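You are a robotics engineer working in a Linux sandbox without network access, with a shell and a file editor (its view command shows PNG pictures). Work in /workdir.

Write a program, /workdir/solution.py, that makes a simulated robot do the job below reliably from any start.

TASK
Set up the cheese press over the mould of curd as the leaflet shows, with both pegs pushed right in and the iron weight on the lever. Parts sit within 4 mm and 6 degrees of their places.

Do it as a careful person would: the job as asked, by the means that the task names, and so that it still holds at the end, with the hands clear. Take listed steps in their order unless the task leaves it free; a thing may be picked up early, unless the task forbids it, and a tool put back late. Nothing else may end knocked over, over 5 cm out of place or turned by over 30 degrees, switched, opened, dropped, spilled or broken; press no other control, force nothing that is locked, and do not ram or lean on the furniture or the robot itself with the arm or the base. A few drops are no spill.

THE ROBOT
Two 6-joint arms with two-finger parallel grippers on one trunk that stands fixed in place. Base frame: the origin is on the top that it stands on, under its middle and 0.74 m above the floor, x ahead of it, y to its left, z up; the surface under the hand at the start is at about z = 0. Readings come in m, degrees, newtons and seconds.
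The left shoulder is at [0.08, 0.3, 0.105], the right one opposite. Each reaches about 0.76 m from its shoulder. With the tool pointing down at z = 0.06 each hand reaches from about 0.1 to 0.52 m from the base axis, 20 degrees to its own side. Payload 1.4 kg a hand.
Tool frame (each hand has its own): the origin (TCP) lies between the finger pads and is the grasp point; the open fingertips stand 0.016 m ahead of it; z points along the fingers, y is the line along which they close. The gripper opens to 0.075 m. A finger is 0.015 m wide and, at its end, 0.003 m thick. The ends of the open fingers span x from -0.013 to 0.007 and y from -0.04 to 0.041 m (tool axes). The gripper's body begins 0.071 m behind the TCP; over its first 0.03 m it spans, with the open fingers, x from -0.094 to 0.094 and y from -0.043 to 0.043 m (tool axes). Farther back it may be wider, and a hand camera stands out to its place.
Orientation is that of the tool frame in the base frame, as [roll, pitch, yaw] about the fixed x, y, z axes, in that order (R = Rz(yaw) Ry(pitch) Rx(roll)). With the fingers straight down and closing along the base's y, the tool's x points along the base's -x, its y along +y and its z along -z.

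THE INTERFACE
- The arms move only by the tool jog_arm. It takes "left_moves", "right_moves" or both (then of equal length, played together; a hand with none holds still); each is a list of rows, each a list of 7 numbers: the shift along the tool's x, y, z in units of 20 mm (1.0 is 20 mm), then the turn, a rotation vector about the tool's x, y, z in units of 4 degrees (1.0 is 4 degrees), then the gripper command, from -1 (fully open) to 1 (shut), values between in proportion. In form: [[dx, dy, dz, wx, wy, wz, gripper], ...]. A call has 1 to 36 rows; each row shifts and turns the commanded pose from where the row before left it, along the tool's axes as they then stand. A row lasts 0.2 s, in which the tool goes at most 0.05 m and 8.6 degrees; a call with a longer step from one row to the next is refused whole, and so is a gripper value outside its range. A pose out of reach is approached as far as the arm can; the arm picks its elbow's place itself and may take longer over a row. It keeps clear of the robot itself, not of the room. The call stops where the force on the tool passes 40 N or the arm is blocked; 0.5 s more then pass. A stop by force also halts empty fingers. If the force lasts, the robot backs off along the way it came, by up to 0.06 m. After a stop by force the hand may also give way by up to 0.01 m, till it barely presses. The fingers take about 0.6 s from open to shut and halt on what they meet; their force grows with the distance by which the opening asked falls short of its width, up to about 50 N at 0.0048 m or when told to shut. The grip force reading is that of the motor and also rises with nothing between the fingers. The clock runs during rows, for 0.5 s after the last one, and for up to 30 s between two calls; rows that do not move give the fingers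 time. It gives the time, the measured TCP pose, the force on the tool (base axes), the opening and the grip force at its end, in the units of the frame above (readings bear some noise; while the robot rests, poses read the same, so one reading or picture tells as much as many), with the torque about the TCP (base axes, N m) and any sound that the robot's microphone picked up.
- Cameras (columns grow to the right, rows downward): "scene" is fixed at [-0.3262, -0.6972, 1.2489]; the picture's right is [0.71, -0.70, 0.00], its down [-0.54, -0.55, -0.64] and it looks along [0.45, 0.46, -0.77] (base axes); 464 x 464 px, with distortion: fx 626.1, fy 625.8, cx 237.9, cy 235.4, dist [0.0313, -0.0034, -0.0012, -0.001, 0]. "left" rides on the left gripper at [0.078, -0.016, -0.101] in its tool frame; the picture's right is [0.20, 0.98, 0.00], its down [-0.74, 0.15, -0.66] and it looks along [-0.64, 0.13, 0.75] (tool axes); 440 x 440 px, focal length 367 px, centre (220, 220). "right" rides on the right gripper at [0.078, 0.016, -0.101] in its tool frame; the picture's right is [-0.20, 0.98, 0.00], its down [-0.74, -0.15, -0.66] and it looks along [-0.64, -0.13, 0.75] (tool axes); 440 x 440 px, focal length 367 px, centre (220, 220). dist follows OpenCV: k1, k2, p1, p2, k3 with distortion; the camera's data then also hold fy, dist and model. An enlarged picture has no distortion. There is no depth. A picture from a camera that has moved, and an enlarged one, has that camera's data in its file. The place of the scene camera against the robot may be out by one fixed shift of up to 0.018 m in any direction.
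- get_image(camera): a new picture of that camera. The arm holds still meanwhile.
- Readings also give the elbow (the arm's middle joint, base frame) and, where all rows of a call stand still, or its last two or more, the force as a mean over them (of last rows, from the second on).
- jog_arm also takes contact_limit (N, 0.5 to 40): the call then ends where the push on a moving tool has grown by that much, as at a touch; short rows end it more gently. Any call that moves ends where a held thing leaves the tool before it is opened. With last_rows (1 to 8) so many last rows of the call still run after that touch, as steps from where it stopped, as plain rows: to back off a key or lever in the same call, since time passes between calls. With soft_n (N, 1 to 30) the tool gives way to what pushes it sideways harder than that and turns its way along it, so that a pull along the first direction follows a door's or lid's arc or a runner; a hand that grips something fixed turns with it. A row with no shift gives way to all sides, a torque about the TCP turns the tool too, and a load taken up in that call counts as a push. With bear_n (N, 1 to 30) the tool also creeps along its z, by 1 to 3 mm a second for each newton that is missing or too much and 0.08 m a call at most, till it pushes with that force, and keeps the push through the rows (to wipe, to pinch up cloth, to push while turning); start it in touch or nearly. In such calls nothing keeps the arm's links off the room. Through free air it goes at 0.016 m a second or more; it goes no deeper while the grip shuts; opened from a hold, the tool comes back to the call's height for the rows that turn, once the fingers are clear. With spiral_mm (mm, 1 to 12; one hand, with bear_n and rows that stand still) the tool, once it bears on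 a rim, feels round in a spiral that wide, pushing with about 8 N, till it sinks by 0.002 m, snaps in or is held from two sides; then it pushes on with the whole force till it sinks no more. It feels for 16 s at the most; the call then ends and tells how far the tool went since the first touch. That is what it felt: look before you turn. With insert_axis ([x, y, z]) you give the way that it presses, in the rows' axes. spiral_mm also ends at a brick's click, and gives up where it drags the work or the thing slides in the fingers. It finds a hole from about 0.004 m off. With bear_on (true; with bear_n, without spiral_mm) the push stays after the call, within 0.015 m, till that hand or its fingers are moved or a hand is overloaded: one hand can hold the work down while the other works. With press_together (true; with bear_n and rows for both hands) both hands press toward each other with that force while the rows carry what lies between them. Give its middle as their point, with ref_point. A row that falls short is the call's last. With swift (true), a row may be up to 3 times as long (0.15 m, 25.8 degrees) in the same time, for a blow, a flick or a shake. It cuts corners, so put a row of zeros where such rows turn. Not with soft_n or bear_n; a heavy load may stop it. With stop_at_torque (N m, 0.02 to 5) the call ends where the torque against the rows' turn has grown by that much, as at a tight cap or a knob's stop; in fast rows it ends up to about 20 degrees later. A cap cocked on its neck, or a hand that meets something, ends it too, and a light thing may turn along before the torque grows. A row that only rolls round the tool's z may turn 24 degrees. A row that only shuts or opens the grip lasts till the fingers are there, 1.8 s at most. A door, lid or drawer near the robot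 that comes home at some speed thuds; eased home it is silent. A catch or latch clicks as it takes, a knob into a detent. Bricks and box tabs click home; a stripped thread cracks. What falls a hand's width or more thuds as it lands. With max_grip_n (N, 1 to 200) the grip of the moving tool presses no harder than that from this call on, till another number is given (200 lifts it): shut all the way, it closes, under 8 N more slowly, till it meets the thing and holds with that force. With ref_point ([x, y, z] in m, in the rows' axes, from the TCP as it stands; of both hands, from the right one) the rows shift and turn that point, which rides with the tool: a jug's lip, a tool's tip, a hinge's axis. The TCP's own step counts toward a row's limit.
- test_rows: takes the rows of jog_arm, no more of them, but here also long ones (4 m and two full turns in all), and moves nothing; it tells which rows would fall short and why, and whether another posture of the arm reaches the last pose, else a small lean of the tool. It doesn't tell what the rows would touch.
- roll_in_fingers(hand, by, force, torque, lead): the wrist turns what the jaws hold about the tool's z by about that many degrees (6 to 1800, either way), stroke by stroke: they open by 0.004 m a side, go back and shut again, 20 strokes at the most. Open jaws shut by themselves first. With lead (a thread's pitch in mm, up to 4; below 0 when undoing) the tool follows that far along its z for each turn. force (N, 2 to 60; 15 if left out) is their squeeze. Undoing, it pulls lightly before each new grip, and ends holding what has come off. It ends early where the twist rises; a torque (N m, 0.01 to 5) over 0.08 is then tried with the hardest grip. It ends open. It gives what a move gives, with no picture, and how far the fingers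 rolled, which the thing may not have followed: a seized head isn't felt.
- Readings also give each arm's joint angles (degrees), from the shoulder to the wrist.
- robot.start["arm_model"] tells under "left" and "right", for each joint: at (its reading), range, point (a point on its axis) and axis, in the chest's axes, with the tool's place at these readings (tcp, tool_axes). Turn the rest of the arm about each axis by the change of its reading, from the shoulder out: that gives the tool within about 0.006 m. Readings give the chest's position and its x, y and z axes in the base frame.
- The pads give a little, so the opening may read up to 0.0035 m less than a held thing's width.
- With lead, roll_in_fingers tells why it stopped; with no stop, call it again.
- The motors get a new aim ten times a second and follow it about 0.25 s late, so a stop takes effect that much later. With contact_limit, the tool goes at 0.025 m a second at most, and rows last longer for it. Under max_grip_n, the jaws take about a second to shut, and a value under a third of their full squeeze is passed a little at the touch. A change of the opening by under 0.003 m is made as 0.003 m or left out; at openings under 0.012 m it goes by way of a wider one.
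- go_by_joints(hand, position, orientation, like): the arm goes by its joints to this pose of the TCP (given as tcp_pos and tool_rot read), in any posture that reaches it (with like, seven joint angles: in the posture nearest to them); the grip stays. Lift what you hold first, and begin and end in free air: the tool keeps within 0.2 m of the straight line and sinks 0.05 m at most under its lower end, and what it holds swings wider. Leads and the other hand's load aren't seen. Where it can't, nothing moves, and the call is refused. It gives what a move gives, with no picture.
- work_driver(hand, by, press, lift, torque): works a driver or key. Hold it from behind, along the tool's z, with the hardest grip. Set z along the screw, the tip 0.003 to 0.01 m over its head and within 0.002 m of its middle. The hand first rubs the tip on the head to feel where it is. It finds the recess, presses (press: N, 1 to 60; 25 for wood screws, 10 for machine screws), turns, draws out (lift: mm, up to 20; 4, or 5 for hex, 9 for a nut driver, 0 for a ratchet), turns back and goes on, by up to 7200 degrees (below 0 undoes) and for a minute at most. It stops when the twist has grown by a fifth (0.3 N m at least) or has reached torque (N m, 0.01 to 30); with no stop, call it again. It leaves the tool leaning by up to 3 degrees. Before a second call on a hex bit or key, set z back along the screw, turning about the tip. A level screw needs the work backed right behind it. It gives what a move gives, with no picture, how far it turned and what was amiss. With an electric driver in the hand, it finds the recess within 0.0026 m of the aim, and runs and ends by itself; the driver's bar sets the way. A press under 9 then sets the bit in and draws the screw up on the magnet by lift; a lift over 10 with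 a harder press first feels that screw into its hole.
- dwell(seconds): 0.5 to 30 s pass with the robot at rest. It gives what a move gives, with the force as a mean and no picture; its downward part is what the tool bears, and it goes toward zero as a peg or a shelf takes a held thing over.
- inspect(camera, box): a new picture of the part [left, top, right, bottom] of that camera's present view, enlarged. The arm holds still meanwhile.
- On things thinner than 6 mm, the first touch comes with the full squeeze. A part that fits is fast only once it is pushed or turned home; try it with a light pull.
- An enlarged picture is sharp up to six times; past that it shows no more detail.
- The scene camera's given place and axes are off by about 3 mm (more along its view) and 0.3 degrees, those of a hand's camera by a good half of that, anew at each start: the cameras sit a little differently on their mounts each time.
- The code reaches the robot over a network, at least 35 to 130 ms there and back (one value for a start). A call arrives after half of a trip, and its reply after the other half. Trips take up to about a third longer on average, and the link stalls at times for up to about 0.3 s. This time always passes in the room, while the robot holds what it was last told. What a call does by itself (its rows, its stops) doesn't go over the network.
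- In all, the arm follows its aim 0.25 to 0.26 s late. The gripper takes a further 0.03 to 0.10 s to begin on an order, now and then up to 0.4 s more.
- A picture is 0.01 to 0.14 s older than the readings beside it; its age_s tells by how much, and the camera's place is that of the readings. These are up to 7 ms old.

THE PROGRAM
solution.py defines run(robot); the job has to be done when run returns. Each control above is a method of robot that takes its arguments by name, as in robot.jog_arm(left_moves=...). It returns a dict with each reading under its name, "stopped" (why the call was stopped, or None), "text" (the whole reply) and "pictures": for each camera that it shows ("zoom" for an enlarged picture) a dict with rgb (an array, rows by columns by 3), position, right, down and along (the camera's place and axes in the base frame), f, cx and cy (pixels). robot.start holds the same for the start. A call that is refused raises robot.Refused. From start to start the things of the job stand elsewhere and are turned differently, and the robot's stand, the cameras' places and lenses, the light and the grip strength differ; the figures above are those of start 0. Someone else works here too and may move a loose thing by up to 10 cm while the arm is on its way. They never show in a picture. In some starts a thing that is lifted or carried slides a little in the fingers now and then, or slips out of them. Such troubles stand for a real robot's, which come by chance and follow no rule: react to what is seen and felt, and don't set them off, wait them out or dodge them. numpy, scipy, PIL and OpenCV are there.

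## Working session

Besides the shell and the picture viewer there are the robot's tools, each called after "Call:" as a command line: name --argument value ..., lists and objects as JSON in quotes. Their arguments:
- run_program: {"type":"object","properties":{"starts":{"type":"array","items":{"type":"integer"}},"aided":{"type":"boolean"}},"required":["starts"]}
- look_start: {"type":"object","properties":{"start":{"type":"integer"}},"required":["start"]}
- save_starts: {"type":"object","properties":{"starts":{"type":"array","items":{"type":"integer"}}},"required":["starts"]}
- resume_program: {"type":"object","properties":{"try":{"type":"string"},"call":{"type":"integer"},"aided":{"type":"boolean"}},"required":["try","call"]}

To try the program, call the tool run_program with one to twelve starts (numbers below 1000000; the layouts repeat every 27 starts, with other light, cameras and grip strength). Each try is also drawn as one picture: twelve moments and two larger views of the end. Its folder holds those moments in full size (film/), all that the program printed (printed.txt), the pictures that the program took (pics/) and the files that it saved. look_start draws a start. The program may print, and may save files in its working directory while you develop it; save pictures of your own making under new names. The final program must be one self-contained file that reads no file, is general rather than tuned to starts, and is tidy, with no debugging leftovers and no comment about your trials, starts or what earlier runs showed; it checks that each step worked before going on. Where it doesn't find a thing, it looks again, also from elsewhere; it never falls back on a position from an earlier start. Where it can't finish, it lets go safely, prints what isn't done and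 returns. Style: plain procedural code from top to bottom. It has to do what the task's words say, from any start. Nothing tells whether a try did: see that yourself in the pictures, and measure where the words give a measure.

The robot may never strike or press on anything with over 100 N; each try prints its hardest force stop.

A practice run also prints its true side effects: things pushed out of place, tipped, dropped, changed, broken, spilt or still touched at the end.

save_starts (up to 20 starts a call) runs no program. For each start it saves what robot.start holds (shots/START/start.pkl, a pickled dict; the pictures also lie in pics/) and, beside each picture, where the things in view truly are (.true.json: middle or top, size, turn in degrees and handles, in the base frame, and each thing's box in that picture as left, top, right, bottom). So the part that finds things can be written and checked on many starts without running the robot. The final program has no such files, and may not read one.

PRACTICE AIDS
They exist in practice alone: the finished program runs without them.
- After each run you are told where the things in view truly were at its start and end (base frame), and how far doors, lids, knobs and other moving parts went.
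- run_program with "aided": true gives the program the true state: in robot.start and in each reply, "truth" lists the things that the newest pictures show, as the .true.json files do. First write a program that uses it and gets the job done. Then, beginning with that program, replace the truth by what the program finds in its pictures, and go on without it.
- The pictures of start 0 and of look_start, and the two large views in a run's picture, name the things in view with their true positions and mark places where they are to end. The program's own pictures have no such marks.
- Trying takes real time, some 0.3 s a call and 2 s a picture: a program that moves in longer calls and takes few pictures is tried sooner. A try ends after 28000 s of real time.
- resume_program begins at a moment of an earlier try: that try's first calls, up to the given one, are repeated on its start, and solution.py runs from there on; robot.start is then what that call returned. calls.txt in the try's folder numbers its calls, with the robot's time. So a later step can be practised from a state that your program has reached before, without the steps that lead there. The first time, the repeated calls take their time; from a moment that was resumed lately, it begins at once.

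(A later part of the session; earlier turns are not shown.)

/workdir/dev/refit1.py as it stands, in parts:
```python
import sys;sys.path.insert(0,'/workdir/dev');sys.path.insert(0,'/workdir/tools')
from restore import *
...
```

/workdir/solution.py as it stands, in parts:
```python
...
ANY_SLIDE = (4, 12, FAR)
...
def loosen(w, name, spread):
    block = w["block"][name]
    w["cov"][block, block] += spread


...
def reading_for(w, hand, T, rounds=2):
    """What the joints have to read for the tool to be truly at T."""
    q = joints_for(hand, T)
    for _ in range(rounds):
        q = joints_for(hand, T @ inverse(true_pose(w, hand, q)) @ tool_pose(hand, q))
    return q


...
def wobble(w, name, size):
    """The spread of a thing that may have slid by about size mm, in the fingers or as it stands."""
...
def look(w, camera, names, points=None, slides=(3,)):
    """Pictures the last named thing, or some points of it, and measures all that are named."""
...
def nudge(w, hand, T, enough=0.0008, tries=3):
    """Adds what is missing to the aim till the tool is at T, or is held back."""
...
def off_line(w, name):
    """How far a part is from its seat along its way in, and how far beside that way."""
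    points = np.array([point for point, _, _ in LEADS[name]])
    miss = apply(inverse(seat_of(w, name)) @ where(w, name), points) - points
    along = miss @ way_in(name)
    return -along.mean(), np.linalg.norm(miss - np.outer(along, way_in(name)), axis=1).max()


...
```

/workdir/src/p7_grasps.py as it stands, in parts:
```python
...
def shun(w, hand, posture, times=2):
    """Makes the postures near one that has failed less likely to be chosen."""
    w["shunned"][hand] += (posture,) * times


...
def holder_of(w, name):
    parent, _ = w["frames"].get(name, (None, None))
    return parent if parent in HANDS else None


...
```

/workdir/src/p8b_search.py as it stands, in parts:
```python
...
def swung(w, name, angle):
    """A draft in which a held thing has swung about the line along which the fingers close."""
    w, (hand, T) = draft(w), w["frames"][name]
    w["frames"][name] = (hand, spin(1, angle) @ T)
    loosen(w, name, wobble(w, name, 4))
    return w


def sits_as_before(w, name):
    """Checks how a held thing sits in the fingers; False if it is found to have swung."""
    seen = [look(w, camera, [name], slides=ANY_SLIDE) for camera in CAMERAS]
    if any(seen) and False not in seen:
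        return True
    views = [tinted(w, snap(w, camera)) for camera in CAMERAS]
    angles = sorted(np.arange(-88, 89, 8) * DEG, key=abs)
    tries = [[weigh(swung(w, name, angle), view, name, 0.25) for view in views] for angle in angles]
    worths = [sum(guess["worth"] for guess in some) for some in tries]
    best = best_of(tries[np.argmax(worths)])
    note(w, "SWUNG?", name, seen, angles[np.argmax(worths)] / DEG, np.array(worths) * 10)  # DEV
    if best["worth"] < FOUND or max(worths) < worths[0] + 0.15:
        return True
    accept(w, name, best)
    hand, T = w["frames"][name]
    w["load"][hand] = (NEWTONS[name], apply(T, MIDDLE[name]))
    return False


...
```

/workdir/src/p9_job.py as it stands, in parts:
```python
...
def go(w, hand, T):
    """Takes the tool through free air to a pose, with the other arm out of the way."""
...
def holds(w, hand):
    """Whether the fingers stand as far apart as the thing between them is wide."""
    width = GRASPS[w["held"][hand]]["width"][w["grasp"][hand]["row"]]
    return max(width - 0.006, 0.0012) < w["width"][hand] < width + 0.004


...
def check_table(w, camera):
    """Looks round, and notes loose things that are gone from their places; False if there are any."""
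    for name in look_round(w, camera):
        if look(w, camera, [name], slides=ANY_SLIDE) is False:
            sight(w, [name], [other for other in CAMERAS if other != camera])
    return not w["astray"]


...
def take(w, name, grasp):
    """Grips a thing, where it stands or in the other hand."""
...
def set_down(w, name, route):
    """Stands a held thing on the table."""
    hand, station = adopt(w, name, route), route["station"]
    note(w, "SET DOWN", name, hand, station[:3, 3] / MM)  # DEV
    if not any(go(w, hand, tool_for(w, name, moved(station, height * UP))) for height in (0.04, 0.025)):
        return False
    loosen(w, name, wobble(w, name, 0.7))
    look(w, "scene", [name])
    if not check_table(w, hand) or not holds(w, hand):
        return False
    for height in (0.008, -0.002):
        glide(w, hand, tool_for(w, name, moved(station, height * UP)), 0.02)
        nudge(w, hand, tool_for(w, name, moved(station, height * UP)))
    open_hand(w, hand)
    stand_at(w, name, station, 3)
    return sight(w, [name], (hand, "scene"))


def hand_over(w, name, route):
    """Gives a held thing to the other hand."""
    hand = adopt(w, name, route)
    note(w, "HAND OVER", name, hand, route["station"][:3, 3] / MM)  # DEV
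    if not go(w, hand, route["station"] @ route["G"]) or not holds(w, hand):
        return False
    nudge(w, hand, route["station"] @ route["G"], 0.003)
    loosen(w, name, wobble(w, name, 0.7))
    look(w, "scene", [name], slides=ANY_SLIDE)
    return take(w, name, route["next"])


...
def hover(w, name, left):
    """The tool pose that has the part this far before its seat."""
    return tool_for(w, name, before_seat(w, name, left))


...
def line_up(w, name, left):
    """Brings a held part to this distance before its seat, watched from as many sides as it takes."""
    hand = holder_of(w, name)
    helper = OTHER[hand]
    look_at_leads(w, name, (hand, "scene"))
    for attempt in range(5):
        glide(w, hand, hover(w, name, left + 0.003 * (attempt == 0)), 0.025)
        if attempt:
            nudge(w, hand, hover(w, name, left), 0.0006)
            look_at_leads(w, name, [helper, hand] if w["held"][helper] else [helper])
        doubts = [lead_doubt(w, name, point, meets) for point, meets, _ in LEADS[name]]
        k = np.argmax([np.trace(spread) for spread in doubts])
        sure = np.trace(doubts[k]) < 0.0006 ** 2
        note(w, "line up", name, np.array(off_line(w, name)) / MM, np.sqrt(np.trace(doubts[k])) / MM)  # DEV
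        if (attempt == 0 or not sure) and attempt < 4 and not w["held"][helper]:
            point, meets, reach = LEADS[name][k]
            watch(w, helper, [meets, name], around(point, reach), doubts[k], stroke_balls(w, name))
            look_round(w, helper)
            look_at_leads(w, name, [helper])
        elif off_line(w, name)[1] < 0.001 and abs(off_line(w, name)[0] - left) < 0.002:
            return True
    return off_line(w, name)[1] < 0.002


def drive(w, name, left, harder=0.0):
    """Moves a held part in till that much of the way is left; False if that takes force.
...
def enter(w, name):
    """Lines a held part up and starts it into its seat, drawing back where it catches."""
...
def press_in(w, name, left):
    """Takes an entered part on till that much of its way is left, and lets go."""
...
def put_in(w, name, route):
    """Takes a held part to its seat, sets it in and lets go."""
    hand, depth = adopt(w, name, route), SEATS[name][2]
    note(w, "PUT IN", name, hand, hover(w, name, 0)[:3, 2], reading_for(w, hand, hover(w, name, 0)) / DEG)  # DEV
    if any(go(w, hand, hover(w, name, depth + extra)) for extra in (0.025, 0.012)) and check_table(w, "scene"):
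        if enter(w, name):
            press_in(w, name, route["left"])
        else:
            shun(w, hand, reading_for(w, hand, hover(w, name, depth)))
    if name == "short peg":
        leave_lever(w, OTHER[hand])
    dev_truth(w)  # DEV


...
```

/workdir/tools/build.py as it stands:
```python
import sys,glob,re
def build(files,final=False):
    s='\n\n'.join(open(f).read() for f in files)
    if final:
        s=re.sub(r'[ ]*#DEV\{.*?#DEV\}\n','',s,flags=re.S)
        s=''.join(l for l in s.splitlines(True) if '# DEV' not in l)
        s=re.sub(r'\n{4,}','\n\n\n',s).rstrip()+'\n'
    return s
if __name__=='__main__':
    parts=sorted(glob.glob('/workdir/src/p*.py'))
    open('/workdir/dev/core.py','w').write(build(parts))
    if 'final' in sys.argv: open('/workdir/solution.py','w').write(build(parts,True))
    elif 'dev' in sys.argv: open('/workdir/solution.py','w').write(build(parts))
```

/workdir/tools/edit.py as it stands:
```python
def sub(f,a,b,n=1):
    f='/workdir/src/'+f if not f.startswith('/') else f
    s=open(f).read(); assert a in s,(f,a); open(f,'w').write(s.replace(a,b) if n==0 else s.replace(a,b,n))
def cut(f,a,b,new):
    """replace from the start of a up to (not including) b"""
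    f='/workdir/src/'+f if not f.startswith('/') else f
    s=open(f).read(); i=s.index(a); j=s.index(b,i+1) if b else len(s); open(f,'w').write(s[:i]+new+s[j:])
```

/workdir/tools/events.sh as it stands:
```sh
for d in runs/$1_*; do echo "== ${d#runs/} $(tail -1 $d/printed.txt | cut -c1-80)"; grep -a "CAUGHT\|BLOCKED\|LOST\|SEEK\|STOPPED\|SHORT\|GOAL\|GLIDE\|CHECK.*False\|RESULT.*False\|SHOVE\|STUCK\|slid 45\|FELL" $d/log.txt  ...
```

View /workdir/v/a.png

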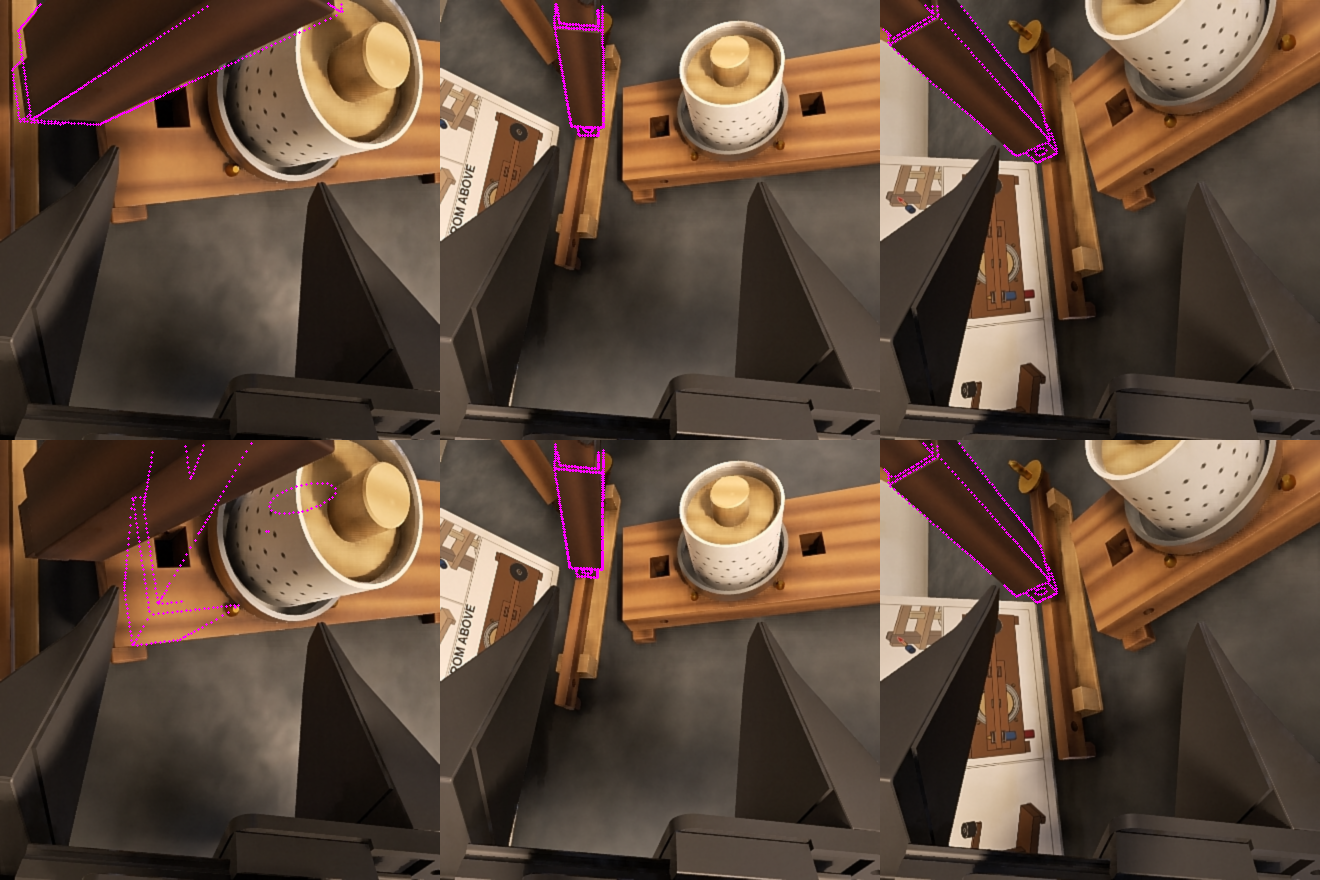

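```bash
cd /workdir && export OMP_NUM_THREADS=1 OPENBLAS_NUM_THREADS=1 && python3 - <<'E'
import sys; sys.path.insert(0,'/workdir/tools')
from edit import sub,cut
sub('p9_job.py','''    if any(go(w, hand, hover(w, name, depth + extra)) for extra in (0.025, 0.012)) and check_table(w, "scene"):
        if enter(w, name):
            press_in(w, name, route["left"])
        else:
            shun(w, hand, reading_for(w, hand, hover(w, name, depth)))
''','''    arrived = any(go(w, hand, hover(w, name, depth + extra)) for extra in (0.025, 0.012))
    if arrived and check_table(w, "scene") and sits_as_before(w, name):
        if enter(w, name):
            press_in(w, name, route["left"])
        elif sits_as_before(w, name):
            shun(w, hand, reading_for(w, hand, hover(w, name, depth)))
''')
sub('p9_job.py','''    loosen(w, name, wobble(w, name, 0.7))
    look(w, "scene", [name])
    if not check_table(w, hand) or not holds(w, hand):
        return False
''','''    if not check_table(w, hand) or not sits_as_before(w, name):
        return False
''')
sub('p9_job.py','''    if not go(w, hand, route["station"] @ route["G"]) or not holds(w, hand):
        return False
    nudge(w, hand, route["station"] @ route["G"], 0.003)
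    loosen(w, name, wobble(w, name, 0.7))
    look(w, "scene", [name], slides=ANY_SLIDE)
    return take(w, name, route["next"])
''','''    if not go(w, hand, route["station"] @ route["G"]):
        return False
    nudge(w, hand, route["station"] @ route["G"], 0.003)
    return sits_as_before(w, name) and take(w, name, route["next"])
''')
sub('p9_job.py','''    return off_line(w, name)[1] < 0.002


def drive''','''    return off_line(w, name)[1] < 0.002 and np.trace(doubts[k]) < 0.0025 ** 2


def drive''')
sub('p8b_search.py','''    """Checks how a held thing sits in the fingers; False if it is found to have swung."""
    seen =''','''    """Checks how a held thing sits in the fingers; False if it has left them, or is found to have swung."""
    if not holds(w, holder_of(w, name)):
        return False
    loosen(w, name, wobble(w, name, 0.7))
    seen =''')
E
python3 tools/build.py dev; python3 tools/lint.py solution.py; cat src/p7_grasps.py
```

```text
unused local dev_record T
unused: ['dev_place', 'run']
# ---------------------------------------------------------------- choosing grasps

NEWTONS = {"base": 8.5, "dish": 1.0, "mould": 2.5, "follower": 0.5, "drilled post": 1.2,
           "plain post": 1.2, "long peg": 0.1, "rail": 0.8, "ram": 0.2, "lever": 0.7,
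           "short peg": 0.1, "weight": 4.5}
BACKS = np.array([(length * np.sin(a * DEG), 0, -length * np.cos(a * DEG)) for a, length in
                  ((0, 0.07), (35, 0.07), (-35, 0.07), (70, 0.07), (-70, 0.07), (0, 0.04), (35, 0.04))])


def symmetries(name):
    count = 24 if name in ROUND else {"ram": 4, "lever": 1, "base": 1}.get(name, 2)
    turns = spin(2, np.arange(count) * 2 * np.pi / count)
    if name in ("rail", "ram", "weight"):
        return np.vstack([turns, turns @ shift(z=2 * MIDDLE[name][2]) @ spin(0, np.pi)])
    return turns


def resting_pose(name):
    """How a thing lies when it is set down on the table."""
    if "peg" in name:
        tilt = (93.7 if name == "long peg" else 90) * DEG
        return shift(z=0.0089) @ spin(1, tilt) @ shift(z=0.003)
    if "post" in name or name == "ram":
        return shift(z=CORNERS[name][:, 0].max()) @ spin(1, np.pi / 2)
    return spin(1, 2.3 * DEG) @ shift(z=-0.0055) if name == "lever" else np.eye(4)


def pinch_places(name):
    """Rows of (point, closing axis, width, how far ahead of the TCP, merit), in mm."""
    if name in ("dish", "mould"):
        return [((0, 50.2, 12), 1, 4, 9, 1)] if name == "dish" else [((0, 40.1, 62), 1, 4, 7, 1)]
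    if name == "base":
        return [((20, y, 39), 1, 44, 16, 1) for y in (-34, 34)]
    if name == "follower":
        return [((0, 0, 27), 1, 29.4, 7, 1), ((0, 29, 7), 2, 13.9, 8, 0.3)]
    if name == "weight":
        return [((0, 0, 17), 1, 50, 3, 1), ((0, 0, 22), 1, 50, 3, 0.9)]
    if name == "ram":
        return [((0, 0, z), 1, 18, ahead, merit)
                for z, ahead, merit in ((70, 3, 1), (43, 7, 0.8), (43, 12, 0.7), (72, 12, 0.7))]
    if "peg" in name:
        shaft = [((0, 0, z), 1, 8, 8, 0.4) for z in ((25, 55) if name == "long peg" else (22,))]
        return [((0, 0, z), 1, 17.8, ahead, merit)
                for z, ahead, merit in ((-13, 5, 1), (-13, 10.5, 0.95), (-18, 8, 0.7), (-18, 12, 0.6))] + shaft
    if "post" in name:
        body = [(z, (29.3, 35.5), merit) for z, merit in ((60, 0.7), (95, 1), (130, 1))]
        neck = [(z, (23.7, 29.8), merit) for z, merit in ((172, 0.9), (195, 0.8))]
        return [((0, 0, z), axis, widths[axis], 4, merit)
                for z, widths, merit in body + neck for axis in (0, 1)]
    if name == "rail":
        return ([((x, 0, 8), 1, 48, 11, merit) for x, merit in ((0, 1), (25, 0.9), (50, 0.7), (88, 0.4))]
                + [((x, y, 7.9), 2, 15.7, 0, merit) for x, y, merit in ((36, 0, 0.9), (36, 12, 0.8))])
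    return [((x, 0, 22.2), axis, (0, 12, 21.7)[axis], 6, 1 - abs(x - 15) / 200)
            for x in (-95, -60, -25, 0, 25, 55, 85) for axis in (1, 2)]


def grasp_table(name):
    """The tool poses in the thing's frame that pinch it and touch it nowhere else."""
    rows = []
    for point, axis, width, ahead, merit in pinch_places(name):
        closing, across = np.eye(3)[axis], np.eye(3)[(axis + 1) % 3]
        for angle, sign in itertools.product(np.arange(36) * 10 * DEG, (1, -1)):
            if sign < 0 and name not in ("base", "dish", "mould", "lever", "rail") and axis < 2:
                continue
            G = axes(spin(axis, angle)[:3, :3] @ across, sign * closing, np.array(point) * MM)
            if name == "base" and G[2, 2] > -0.98:
                continue
            rows.append((G @ shift(min(3, 8.5 - ahead / 2) * MM, 0, -ahead * MM), width * MM, merit))
    G, width, merit = (np.array(column) for column in zip(*rows))
    opening = np.minimum(width + (0.036 if "post" in name else 0.024), OPEN)
    boxes = obstacles([(name, np.eye(4))])

    def clearance(T, gaps):
        return room_to_things(placed(T, np.array([closing_balls("left", g, g) for g in gaps])), boxes, NIMBLE)

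    good = clearance(G, opening) > 0.006
    if name not in ("dish", "mould"):
        good &= clearance(G, width + 0.008) > 0
    backs = np.array([np.min([clearance(G @ shift(*share * back), opening)
                              for share in (0.08, 0.2, 0.4, 0.6, 0.8, 1)], 0) > 0.006 for back in BACKS]).T
    good &= backs.any(1)
    table = {hand: np.array([closing_balls(hand, *gaps) for gaps in zip(opening[good], width[good])])
             for hand in HANDS}
    return dict(table, G=G[good], width=width[good], opening=opening[good], merit=merit[good],
                backs=backs[good])


GRASPS = {name: grasp_table(name) for name in NEWTONS}


def reach_score(w, hand, tools):
    """1 where the joints are well within their range, 0 or less where they are not."""
    q = reading_for(w, hand, tools, 1)
    stretch = np.nan_to_num(q[..., 2] - LOW[2] - 8 * DEG) / 2
    score = np.minimum((np.minimum(joint_room(q), stretch) - DEG) / (10 * DEG), 1)
    for posture in w["shunned"][hand]:
        score = np.where(abs(q - posture).max(-1) < 0.25, 0.3 * score, score)
    return score


def shun(w, hand, posture, times=2):
    """Makes the postures near one that has failed less likely to be chosen."""
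    w["shunned"][hand] += (posture,) * times


def all_told(*scores):
    """One score for several that all have to be good."""
    scores = np.array(np.broadcast_arrays(*scores))
    worth = 1 / (1 + (1 / np.clip(scores, 1e-6, 1) - 1).sum(0))
    return np.where(scores.min(0) > 0, worth, 0)


def rate(w, hand, name, stations, rows, ends=1):
    """Scores grasps that pass through the stations, and finds the way back that is free
    at the first station or two."""
    table = GRASPS[name]
    space = dict(space_for(w, hand, name, alone=True), nimble=NIMBLE)

    def lowest(score, stations):
        for T in stations:
            live = np.flatnonzero(score > 0)
            score[live] = np.minimum(score[live], reach_score(w, hand, T[live]))
        for T in stations:
            live = np.flatnonzero(score > 0)
            if len(live):
                free = room(dict(space, balls=table[hand][rows[live]]), reading_for(w, hand, T[live], 1))
                score[live] = np.minimum(score[live], (free - 0.002) / 0.016)
        return score

    score = lowest(np.ones(len(rows)), stations)
    ways = np.full((len(BACKS), len(rows)), -1.0)
    for k, back in enumerate(BACKS):
        wanted = (score > 0) & table["backs"][rows, k] & (ways.max(0) < 0.85 * score)
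        away = [T @ shift(*share * back) for T in stations[:ends] for share in (0.5, 1)]
        ways[k] = lowest(np.where(wanted, score, -1), away) * (1 - 0.06 * k)
    return ways.max(0), ways.argmax(0)


def swept(w, hand, name, rows, stations):
    """For each grasp, the balls of the arm and the hand at all of the stations."""
    return np.concatenate([np.concatenate([arm_balls(links(hand, reading_for(w, hand, T, 1))),
                                           placed(T, GRASPS[name][hand][rows])], -2)
                           for T in stations], -2)


def with_backs(tools, back):
    return [moved(tools, share * np.einsum("nij,nj->ni", tools[:, :3, :3], BACKS[back]))
            for share in (0, 0.5, 1)]


def ratings(w, hand, name, poses, held=None, ends=1, company=None):
    """For each grasp, or the one held, that takes a thing through these poses: the best score,
    its symmetry and its way back. It has to leave room for one of the postures in company."""
    S = symmetries(name)
    G, rows = (held["G"], held["row"]) if held else (GRASPS[name]["G"], np.arange(len(GRASPS[name]["G"])))
    stations, all_rows = [(T @ S[:, None] @ G).reshape(-1, 4, 4) for T in poses], np.tile(rows, len(S))
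    score, back = rate(w, hand, name, stations, all_rows, ends)
    live = np.flatnonzero(score > 0)
    if company is not None and len(live):
        balls = swept(w, hand, name, all_rows[live], [stations[0][live], stations[-1][live]])
        fits = [np.minimum(other["value"], room_between(balls, other["balls"]) / 0.025 - 0.4)
                for other in company]
        score[live] = np.minimum(score[live], np.max(fits + [np.zeros(len(live))], 0))
    comfort = -abs(np.nan_to_num(joints_for(hand, stations[0]), nan=9) - PARK)[:, 4:].sum(1)
    best = np.where(score > 0, score + 0.05 * comfort, -9).reshape(len(S), -1).argmax(0)
    chosen = best * len(rows) + np.arange(len(rows))
    return {"score": score[chosen], "turn": S[best], "back": back[chosen], "G": G, "row": rows}


def chosen_grasp(hand, rating, k):
    return {"hand": hand, "G": rating["turn"][k] @ rating["G"][k], "row": rating["row"][k],
            "back": rating["back"][k]}


def sliding_grasps(w, name, start, goal, hands=HANDS, count=24):
    """Grasps that move a thing from one place to a near one without lifting it; the best first."""
    grasps = []
    for hand in hands:
        rating = ratings(w, hand, name, [start, goal, between(start, goal, 0.5)], None, 2)
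        order, values = shortlist(w, name, rating, count)
        grasps += [dict(chosen_grasp(hand, rating, k), value=value) for k, value in zip(order, values)]
    return sorted(grasps, key=lambda grasp: -grasp["value"])


def strain(name, T, G):
    """The twist of a thing's weight about the line of the pads, as a share of what they bear."""
    tools = T @ G
    lever = (T[..., :3, :] @ np.r_[MIDDLE[name], 1]) - tools[..., :3, 3]
    return NEWTONS[name] * abs((np.cross(lever, UP) * tools[..., :3, 1]).sum(-1)) / 0.15


def stations_for(w, name, in_air, count=1500):
    """Free poses for a thing: in the air between the arms, or on the table."""
    rng = w["rng"]
    if in_air:
        T = np.tile(np.eye(4), (count, 1, 1))
        T[:, :3, :3] = Rotation.random(len(T), random_state=rng).as_matrix()
        T = moved(T @ shift(*-MIDDLE[name]), rng.uniform((0.22, -0.25, 0.14), (0.58, 0.25, 0.42), (len(T), 3)))
    else:
        rest = resting_pose(name)
        T = spin(2, rng.uniform(0, 2 * np.pi, count)) @ moved(rest, -apply(rest, MIDDLE[name]) * [1, 1, 0])
        T = moved(T, rng.uniform((0.1, -0.55, 0), (0.6, 0.55, 0), (len(T), 3)))
    boxes, robot = obstacles(things(w, name)), np.vstack([TRUNK_BALLS, *map(stand_balls, HANDS)])
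    free = []
    for some in np.array_split(T, count // 200):
        balls = placed(some, part_balls(name))
        inside = np.minimum(balls[..., 1] - w["span"][0], w["span"][1] - balls[..., 1]) + 0.02
        floor = (balls[..., 2] - balls[..., 3] if in_air else inside).min(1)
        free += [np.minimum.reduce([room_to_things(balls, boxes), room_between(balls, robot) + 0.01, floor])]
    return T[np.concatenate(free) > (0.05 if in_air else 0.018)]


def shortlist(w, name, rating, count):
    value = rating["score"] * GRASPS[name]["merit"][rating["row"]]
    order = np.argsort(-value * w["rng"].uniform(0.4, 1, len(value)))[:count]
    return order[value[order] > 0], value[order][value[order] > 0]


def best_station(w, name, giver, first, taker, last, in_air):
    """The best pose and pair of grasps for passing a thing on, or None."""
    table, rng, S = GRASPS[name], w["rng"], symmetries(name)
    stations = stations_for(w, name, in_air)
    choices = []
    for hand, rating, turns, count in ((giver, first, S if name in ROUND else S[:1], 40), (taker, last, S, 110)):
        order, value = shortlist(w, name, rating, 40)
        if not len(order) or not len(stations):
            return None
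        i, j = np.divmod(rng.permutation(len(order) * len(turns)), len(turns))
        G, rows = turns[j] @ rating["G"][order[i]], rating["row"][order[i]]
        balls = placed(stations[0] @ G, table[hand][rows])
        keep = np.flatnonzero(in_air | (((balls[..., 2] - balls[..., 3]) * NIMBLE).min(1) > 0.005))[:count]
        if not len(keep):
            return None
        value = all_told(reach_score(w, hand, stations[:, None] @ G[keep]), value[i[keep]])
        value *= np.clip(1.2 - strain(name, stations[:, None], G[keep]), 0, 1)
        choices.append((order[i[keep]], G[keep], rows[keep], value))
    (one, G1, rows1, values1), (_, G2, rows2, values2) = choices
    total = np.minimum(values1[:, :, None], values2[:, None]) * (1 + values1[:, :, None] * values2[:, None]) / 2
    if in_air:
        apart = room_between(placed(G1, table[giver][rows1])[:, None], placed(G2, table[taker][rows2]))
        total = np.minimum(total, apart / 0.02 - 0.3)
    total = (total * rng.uniform(0.7, 1, total.shape)).reshape(len(stations), -1)
    k = np.argsort(-total.max(1))[:150]
    a, b = np.divmod(total[k].argmax(1), len(G2))
    T, heights = stations[k], (0,) if in_air else (0, 0.03)
    tools = T @ G1[a], T @ G2[b]
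    (score1, back1), (score2, back2) = (
        rate(w, hand, name, [moved(tool, height * UP) for height in heights], rows)
        for hand, tool, rows in zip((giver, taker), tools, (rows1[a], rows2[b])))
    value = np.minimum(all_told(values1[k, a], values2[k, b]), all_told(score1, score2))
    if in_air:
        ways = [swept(w, hand, name, rows, with_backs(tool, back)) for hand, tool, rows, back
                in zip((giver, taker), tools, (rows1[a], rows2[b]), (back1, back2))]
        count = ways[0].shape[1] // 3
        free = np.minimum(room_between(ways[0][:, :count], ways[1]), room_between(ways[0], ways[1][:, :count]))
        value = all_told(value, free / 0.02 - 0.3)
    n = np.nan_to_num(value, nan=-1).argmax()
    if not value[n] > 0:
        return None
    return {"value": value[n], "first": one[a[n]], "station": T[n], "G": G1[a[n]],
            "in air": in_air, "back": back1[n],
            "next": {"hand": taker, "G": G2[b[n]], "row": rows2[b[n]], "back": back2[n]}}


def holder_of(w, name):
    parent, _ = w["frames"].get(name, (None, None))
    return parent if parent in HANDS else None


def first_grasps(w, name, way_out):
    """For each hand that could carry a thing: the rating of the grasps that pick it up."""
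    holder = holder_of(w, name)
    if holder:
        return {holder: {"score": np.ones(1), "G": inverse(w["frames"][name][1])[None],
                         "row": np.array([w["grasp"][holder]["row"]])}}
    return {hand: ratings(w, hand, name, way_out) for hand in HANDS if not w["held"][hand]}


def ways_to_pass(w, name, firsts, lasts):
    """Routes by way of one station."""
    routes = []
    for giver, taker, in_air in itertools.product(firsts, lasts, (False, True)):
        if not in_air or (giver != taker and not stays_upright(w, name)):
            route = best_station(w, name, giver, firsts[giver], taker, lasts[taker], in_air)
            routes += [dict(route, hand=giver)] if route else []
    return routes


def ways_to_pass_twice(w, name, firsts, lasts):
    """The first legs of routes by way of two stations."""
    G = GRASPS[name]["G"]
    every = {hand: {"score": np.ones(len(G)), "G": G, "row": np.arange(len(G))} for hand in lasts}
    routes = []
    for second in ways_to_pass(w, name, every, lasts) + ways_to_pass(w, name, every, lasts):
        middle = {"score": np.array([second["value"]]), "G": second["G"][None], "row": np.array([second["first"]])}
        routes += ways_to_pass(w, name, firsts, {second["hand"]: middle})
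    return [dict(route, value=route["value"] / 2) for route in routes]


def plan_route(w, name, way_out, way_in, company):
    """How a thing gets from the poses of its way out to those of its way in: in one grasp, or by
    way of stations. None if it can't."""
    holder, firsts = holder_of(w, name), first_grasps(w, name, way_out)
    lasts = {hand: ratings(w, hand, name, way_in, company=company[hand])
             for hand in HANDS if w["held"][hand] in (None, name)}
    routes = []
    for hand, first in firsts.items():
        last = ratings(w, hand, name, way_in, first, company=company[hand]) if holder else lasts[hand]
        value = all_told(first["score"], last["score"]) * GRASPS[name]["merit"][last["row"]]
        k = (value * w["rng"].uniform(0.97, 1, len(value))).argmax()
        routes.append({"value": value[k] * (4 if holder else 2), "hand": hand, "first": k,
                       "station": None, "G": last["turn"][k] @ last["G"][k], "back": last["back"][k]})
    if max(route["value"] for route in routes) < 0.6:
        routes += ways_to_pass(w, name, firsts, lasts)
    if max(route["value"] for route in routes) < 0.1:
        routes += ways_to_pass_twice(w, name, firsts, lasts)
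    route = max(routes, key=lambda route: route["value"])
    if route["value"] <= 0:
        return None
    if not holder:
        route["pick"] = chosen_grasp(route["hand"], firsts[route["hand"]], route["first"])
    return route


def routes_to_table(w, name, way_out, count=1500, height=0.0):
    """Routes that take a thing to a free place on the table in one grasp; the best first."""
    stations, routes = moved(stations_for(w, name, False, count)[:400], height * UP), {}
    for hand, first in first_grasps(w, name, way_out).items():
        for k, worth in zip(*shortlist(w, name, first, 12)):
            pick = chosen_grasp(hand, first, k) if "turn" in first else None
            S = symmetries(name)
            turns = S[w["rng"].integers(len(S), size=len(stations))]
            G = np.array([pick["G"]] * len(stations)) if pick else turns @ first["G"][k]
            tools = stations @ G
            score, back = rate(w, hand, name, [tools, moved(tools, 0.04 * UP)], first["row"][[k] * len(tools)])
            value = all_told(score, worth)
            for n in np.flatnonzero(score > 0):
                if value[n] > routes.get(n, {"value": 0})["value"]:
                    routes[n] = {"value": value[n], "pick": pick, "station": stations[n], "G": G[n],
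                                 "in air": False, "back": back[n]}
    return sorted(routes.values(), key=lambda route: -route["value"])
```

```bash
cd /workdir; ls dev/DROP dev/OFFSET dev/DETECT_ONLY 2>&1 | head; du -sh runs; df -h /workdir | tail -1
```

```text
ls: cannot access 'dev/DROP': No such file or directory
ls: cannot access 'dev/OFFSET': No such file or directory
ls: cannot access 'dev/DETECT_ONLY': No such file or directory
14G	runs
/dev/vda        252G   16G   67G  19% /
```

Call:
run_program --starts '[61,58,65,70,73,63]' --aided true

```text
start 61: the program ran to its end; ended at 1781 s after 1355 calls; force stops 0; side effects: none; picture: runs/031_start61/film.png
truly, at the start (base frame, m): cheese press base middle [0.244, -0.109, 0.027], turned -6.0 degrees; whey dish middle [0.201, 0.087, 0.009], turned -159.0 degrees; cheese mould middle [0.332, 0.196, 0.036], turned -97.0 degrees; round follower middle [0.262, 0.328, 0.019], turned -98.0 degrees; drilled post middle [0.173, -0.124, 0.061], turned 43.0 degrees; plain post middle [0.555, -0.17, 0.119], turned 38.0 degrees; guide rail middle [0.289, -0.506, 0.008], turned 21.0 degrees; square ram middle [0.458, -0.45, 0.047], turned -90.0 degrees; press lever middle [0.488, -0.05, 0.038], turned -90.0 degrees; iron weight middle [0.228, 0.43, 0.017], turned -59.0 degrees; long peg middle [0.332, -0.3, 0.03], turned -90.0 degrees; short peg middle [0.311, -0.36, 0.031], turned -90.0 degrees; leaflet middle [0.634, 0.14, 0.133], turned -90.0 degrees
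truly, at the end (base frame, m): cheese press base middle [0.238, -0.072, 0.027], turned 171.0 degrees; whey dish middle [0.292, -0.08, 0.055], turned -154.0 degrees; cheese mould middle [0.292, -0.081, 0.086], turned -142.0 degrees; round follower middle [0.291, -0.081, 0.117], turned 172.0 degrees; drilled post middle [0.366, -0.093, 0.137], turned 171.0 degrees; plain post middle [0.218, -0.069, 0.136], turned -9.0 degrees; guide rail middle [0.292, -0.081, 0.174], turned 171.0 degrees; square ram middle [0.292, -0.081, 0.179], turned -8.0 degrees; iron weight middle [0.097, -0.05, 0.257], turned 141.0 degrees
The press is set up.

start 58: the program ran to its end; ended at 2063 s after 1298 calls; force stops 0; side effects: none; picture: runs/031_start58/film.png
truly, at the start (base frame, m): cheese press base middle [0.326, -0.107, 0.027], turned -92.0 degrees; whey dish middle [0.16, -0.141, 0.009], turned 24.0 degrees; cheese mould middle [0.375, 0.154, 0.036], turned 77.0 degrees; round follower middle [0.269, 0.394, 0.019], turned -91.0 degrees; drilled post middle [0.547, -0.312, 0.119], turned 8.0 degrees; plain post middle [0.554, -0.44, 0.119], turned -170.0 degrees; guide rail middle [0.312, -0.552, 0.008], turned -70.0 degrees; square ram middle [0.408, -0.5, 0.047], turned -90.0 degrees; press lever middle [0.438, -0.1, 0.038], turned -90.0 degrees; iron weight middle [0.324, 0.266, 0.017], turned 120.0 degrees; long peg middle [0.282, -0.35, 0.03], turned -90.0 degrees; short peg middle [0.261, -0.41, 0.031], turned -90.0 degrees; leaflet middle [0.583, 0.212, 0.133], turned -87.0 degrees
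truly, at the end (base frame, m): cheese press base middle [0.278, 0.018, 0.027], turned -79.0 degrees; whey dish middle [0.268, 0.072, 0.055], turned 128.0 degrees; cheese mould middle [0.267, 0.071, 0.086], turned 64.0 degrees; round follower middle [0.267, 0.071, 0.117], turned -169.0 degrees; drilled post middle [0.253, 0.144, 0.137], turned 101.0 degrees; plain post middle [0.283, -0.002, 0.136], turned -79.0 degrees; guide rail middle [0.269, 0.071, 0.174], turned -79.0 degrees; square ram middle [0.269, 0.071, 0.179], turned -79.0 degrees; press lever middle [0.28, 0.014, 0.239], turned -79.0 degrees; iron weight middle [0.307, -0.122, 0.257], turned 55.0 degrees; long peg middle [0.227, 0.14, 0.031], turned -79.0 degrees; short peg middle [0.248, 0.142, 0.234], turned 101.0 degrees
The press is set up.

start 65: the program ran to its end; ended at 1758 s after 1233 calls; force stops 0; side effects: none; picture: runs/031_start65/film.png
truly, at the start (base frame, m): cheese press base middle [0.282, -0.163, 0.027], turned 123.0 degrees; whey dish middle [0.249, 0.126, 0.009], turned -6.0 degrees; round follower middle [0.315, 0.288, 0.019], turned 64.0 degrees; drilled post middle [0.645, -0.305, 0.119], turned 21.0 degrees; plain post middle [0.562, -0.535, 0.119], turned 75.0 degrees; guide rail middle [0.282, -0.573, 0.008], turned 160.0 degrees; square ram middle [0.458, -0.55, 0.047], turned -90.0 degrees; press lever middle [0.488, -0.15, 0.038], turned -90.0 degrees; iron weight middle [0.475, 0.237, 0.017], turned 13.0 degrees; long peg middle [0.332, -0.4, 0.03], turned -90.0 degrees; short peg middle [0.311, -0.46, 0.031], turned -90.0 degrees; leaflet middle [0.661, 0.169, 0.133], turned -86.0 degrees
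truly, at the end (base frame, m): cheese press base middle [0.264, -0.074, 0.027], turned 165.0 degrees; whey dish middle [0.317, -0.088, 0.055], turned -52.0 degrees; cheese mould middle [0.317, -0.088, 0.086], turned 127.0 degrees; round follower middle [0.317, -0.088, 0.117], turned -13.0 degrees; drilled post middle [0.389, -0.107, 0.137], turned -15.0 degrees; plain post middle [0.245, -0.07, 0.136], turned 165.0 degrees; guide rail middle [0.317, -0.089, 0.174], turned -15.0 degrees; square ram middle [0.317, -0.089, 0.179], turned -15.0 degrees; iron weight middle [0.126, -0.039, 0.257], turned -63.0 degrees
The press is set up.

start 70: the program ran to its end; ended at 1527 s after 1160 calls; force stops 0; side effects: none; picture: runs/031_start70/film.png
truly, at the start (base frame, m): cheese press base middle [0.36, 0.149, 0.027], turned -94.0 degrees; whey dish middle [0.195, 0.294, 0.009], turned 115.0 degrees; cheese mould middle [0.339, 0.437, 0.036], turned -36.0 degrees; round follower middle [0.136, 0.468, 0.019], turned -17.0 degrees; drilled post middle [0.567, -0.25, 0.119], turned -90.0 degrees; plain post middle [0.6, 0.073, 0.119], turned -60.0 degrees; guide rail middle [0.148, 0.024, 0.008], turned 133.0 degrees; square ram middle [0.458, -0.25, 0.047], turned -90.0 degrees; press lever middle [0.488, 0.15, 0.038], turned -90.0 degrees; iron weight middle [0.443, 0.566, 0.017], turned -103.0 degrees; long peg middle [0.332, -0.1, 0.03], turned -90.0 degrees; short peg middle [0.311, -0.16, 0.031], turned -90.0 degrees; leaflet middle [0.661, 0.405, 0.133], turned -87.0 degrees
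truly, at the end (base frame, m): cheese press base middle [0.312, 0.179, 0.027], turned -111.0 degrees; whey dish middle [0.331, 0.23, 0.055], turned 105.0 degrees; cheese mould middle [0.333, 0.23, 0.086], turned -71.0 degrees; round follower middle [0.333, 0.23, 0.117], turned -144.0 degrees; drilled post middle [0.358, 0.3, 0.137], turned 69.0 degrees; plain post middle [0.306, 0.16, 0.136], turned -111.0 degrees; guide rail middle [0.332, 0.23, 0.174], turned 69.0 degrees; square ram middle [0.332, 0.23, 0.179], turned -111.0 degrees; press lever middle [0.312, 0.176, 0.239], turned -111.0 degrees; iron weight middle [0.262, 0.047, 0.257], turned 164.0 degrees; long peg middle [0.334, 0.31, 0.031], turned -111.0 degrees; short peg middle [0.353, 0.302, 0.234], turned -110.0 degrees; leaflet middle [0.661, 0.405, 0.133], turned -87.0 degrees
The press is set up.

start 73: the program ran to its end; ended at 1664 s after 1368 calls; force stops 0; side effects: none; picture: runs/031_start73/film.png
truly, at the start (base frame, m): cheese press base middle [0.368, 0.041, 0.027], turned -92.0 degrees; whey dish middle [0.095, 0.137, 0.009], turned -164.0 degrees; cheese mould middle [0.42, 0.318, 0.036], turned -133.0 degrees; round follower middle [0.453, 0.465, 0.019], turned 19.0 degrees; drilled post middle [0.478, -0.427, 0.119], turned 123.0 degrees; plain post middle [0.613, -0.022, 0.119], turned -115.0 degrees; guide rail middle [0.267, -0.376, 0.008], turned -41.0 degrees; square ram middle [0.458, -0.35, 0.047], turned -90.0 degrees; press lever middle [0.488, 0.05, 0.038], turned -90.0 degrees; iron weight middle [0.318, 0.403, 0.017], turned -97.0 degrees; long peg middle [0.332, -0.2, 0.03], turned -90.0 degrees; short peg middle [0.311, -0.26, 0.031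], turned -90.0 degrees; leaflet middle [0.651, 0.374, 0.133], turned -88.0 degrees
truly, at the end (base frame, m): cheese press base middle [0.368, 0.041, 0.027], turned -92.0 degrees; whey dish middle [0.371, 0.096, 0.055], turned 2.0 degrees; cheese mould middle [0.37, 0.096, 0.086], turned -164.0 degrees; round follower middle [0.37, 0.096, 0.117], turned -45.0 degrees; drilled post middle [0.373, 0.17, 0.137], turned -92.0 degrees; plain post middle [0.367, 0.021, 0.136], turned -92.0 degrees; guide rail middle [0.37, 0.095, 0.174], turned 88.0 degrees; square ram middle [0.37, 0.096, 0.179], turned -93.0 degrees; press lever middle [0.368, 0.038, 0.239], turned -92.0 degrees; iron weight middle [0.363, -0.101, 0.257], turned -166.0 degrees; long peg middle [0.347, 0.172, 0.031], turned -92.0 degrees; short peg middle [0.366, 0.17, 0.234], turned -93.0 degrees
The press is set up.

start 63: the program ran to its end; ended at 1585 s after 1207 calls; force stops 0; side effects: none; picture: runs/031_start63/film.png
truly, at the start (base frame, m): cheese press base middle [0.247, -0.208, 0.027], turned -94.0 degrees; whey dish middle [0.289, 0.12, 0.009], turned -115.0 degrees; cheese mould middle [0.397, -0.042, 0.036], turned -24.0 degrees; round follower middle [0.385, 0.304, 0.019], turned -72.0 degrees; drilled post middle [0.658, -0.414, 0.119], turned -16.0 degrees; plain post middle [0.612, -0.571, 0.119], turned -12.0 degrees; guide rail middle [0.266, -0.602, 0.008], turned -174.0 degrees; square ram middle [0.458, -0.6, 0.047], turned -90.0 degrees; press lever middle [0.488, -0.2, 0.038], turned -90.0 degrees; iron weight middle [0.131, 0.158, 0.017], turned 9.0 degrees; long peg middle [0.332, -0.45, 0.03], turned -90.0 degrees; short peg middle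 [0.311, -0.51, 0.031], turned -90.0 degrees; leaflet middle [0.631, 0.08, 0.133], turned -89.0 degrees
truly, at the end (base frame, m): cheese press base middle [0.229, -0.12, 0.027], turned -52.0 degrees; whey dish middle [0.194, -0.075, 0.055], turned -92.0 degrees; cheese mould middle [0.194, -0.076, 0.086], turned -52.0 degrees; round follower middle [0.194, -0.076, 0.117], turned -124.0 degrees; drilled post middle [0.149, -0.018, 0.137], turned 128.0 degrees; plain post middle [0.241, -0.136, 0.136], turned 128.0 degrees; guide rail middle [0.195, -0.077, 0.174], turned -52.0 degrees; square ram middle [0.195, -0.077, 0.179], turned -52.0 degrees; press lever middle [0.231, -0.122, 0.239], turned -52.0 degrees; iron weight middle [0.316, -0.232, 0.257], turned -157.0 degrees; long peg middle [0.128, -0.034, 0.031], turned -52.0 degrees; short peg middle [0.144, -0.022, 0.234], turned -52.0 degrees
The press is set up.
```

```bash
cd /workdir; sh tools/events.sh 031 150 14
```

```text
== 031_start58 The press is set up.
1137.2 RESULT long peg [ 0.1 1.2 -49.3 1.3 -0.4 0.1] False;1761.5 BLOCKED True 6.99;
== 031_start61 The press is set up.
 620.4 SEEK drilled post;1368.1 BLOCKED True 4.91;
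== 031_start63 The press is set up.
 815.8 RESULT long peg [ -0.6 1. -47.4 1.4 0.3 -0.1] False;1115.0 BLOCKED False 1.43;1354.2 fit 1026 left base q0.83 s0.6 n129 slid 45;
== 031_start65 The press is set up.
 195.9 BLOCKED True 7.15; 207.8 BLOCKED True 6.67; 225.9 BLOCKED True 10.69; 475.4 fit 357 right follower q0.68 s1.6 n576 slid 45;
== 031_start70 The press is set up.
1204.4 SHORT left hand would fall short: row 18 (row 18: joint 4, 6 at its end (1 is at the shoulder); short by 0.005 m and 2.0 degrees; another;
== 031_start73 The press is set up.
 749.0 RESULT long peg [ -0.7 0.8 -51.5 1.1 0.1 0. ] False; 795.9 RESULT long peg [ -0.4 0.2 -19. 0.4 0.7 -0. ] False;1394.3 CAUGHT short peg;1460.8 RESULT short peg [ -0.4 1. -11. 1.9 0.1 0.1] False;
```

View /workdir/runs/031_start61/film.png

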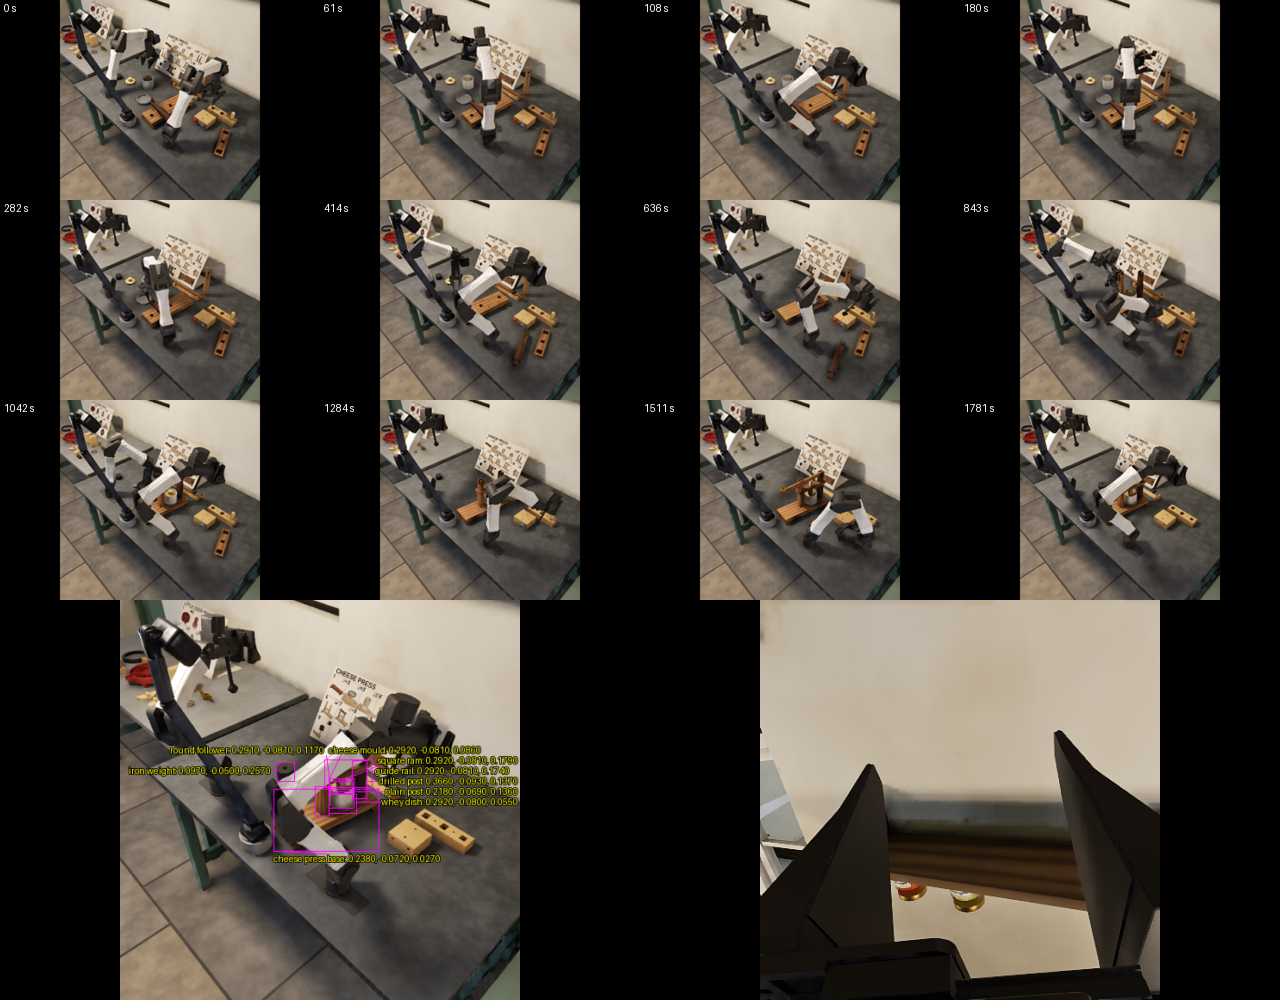

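```bash
cd /workdir && for s in 61 65; do echo == $s; grep -a "CHECK" runs/031_start$s/log.txt | cut -c14-100 | tail -6; grep -a "TRUTH" runs/031_start$s/log.txt | tail -12 | grep -a "peg\|lever\|weight" | cut -c14-150; done; grep -a -c "SWUNG" runs/031_*/log.txt; grep -a "SWUNG" runs/031_*/log.txt | cut -c6-220 | head -12; tail -qn1 runs/031_*/log.txt | cut -c1-60
```

```text
== 61
CHECK long peg [-0.3 -0.1 -0.9 -0.5 -0.1 -0.1] True
CHECK rail [ 0.3 -0.6  0.3  0.   0.3 -0. ] True
CHECK ram [-0.2  0.3 -1.1 -0.1  0.3  0.9] True
CHECK lever [ 0.1  0.5 -2.7  0.1  1.7  0.1] True
CHECK short peg [-0.1  0.   1.3  0.1 -0.4 -0. ] True
CHECK weight [ 0.2  0.3  0.  -0.1  0.1 -0.1] True
TRUTH lever [  3.    0.5 239. ] 171.0 2 [0.203, 0.276] believed [  2.5   0.9 238.9]
TRUTH weight [142.7   0.3 257. ] 141.0 2 [0.24, 0.275] believed [141.9   0.7 256.6]
TRUTH long peg [-130.1  -28.7   31. ] 171.0 90 [0.02, 0.043] believed [-130.3  -28.4   30.9]
TRUTH short peg [-128.8   -5.2  234. ] 171.0 90 [0.225, 0.243] believed [-130.4   -5.1  233.4]
== 65
CHECK long peg [-0.2 -0.2  0.5 -0.1  0.1  0.2] True
CHECK rail [-0.1  0.1  0.7  0.   0.2 -0.1] True
CHECK ram [-1.   0.1 -1.  -0.1  0.7  0.1] True
CHECK lever [ 0.2  0.4 -2.6  0.3  1.7  0.2] True
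CHECK short peg [ 0.5 -0.4  1.   0.2 -0.4 -0.1] True
CHECK weight [-0.2  0.6 -0.1 -0.1  0.2  0.2] True
TRUTH lever [  3.9   1.  239. ] 165.0 2 [0.203, 0.276] believed [  3.6   0.6 239.4]
TRUTH weight [142.4   1.9 257. ] -63.0 2 [0.24, 0.275] believed [142.7   0.9 257.2]
TRUTH long peg [-130.3  -27.7   31. ] 165.0 90 [0.023, 0.04] believed [-130.2  -27.    31.2]
TRUTH short peg [-128.7   -6.5  234. ] 165.0 90 [0.223, 0.246] believed [-128.9   -5.4  234.1]
runs/031_start58/log.txt:0
runs/031_start61/log.txt:0
runs/031_start63/log.txt:0
runs/031_start65/log.txt:0
runs/031_start70/log.txt:0
runs/031_start73/log.txt:0
2062.9   658 TRUTH short peg [-127.4   -5.8  234. ] 101.0 90
1781.3   514 TRUTH short peg [-128.8   -5.2  234. ] 171.0 90
1585.3   437 TRUTH short peg [-129.6   -6.6  234. ] -52.0 90
1757.6   550 TRUTH mould [-54.8  -0.2  86. ] 127.0 0 [0.05, 
1527.0   339 TRUTH short peg [-129.5   -5.8  234. ] -110.0 9
1664.4   565 TRUTH short peg [-128.9   -6.5  234. ] -93.0 90
```

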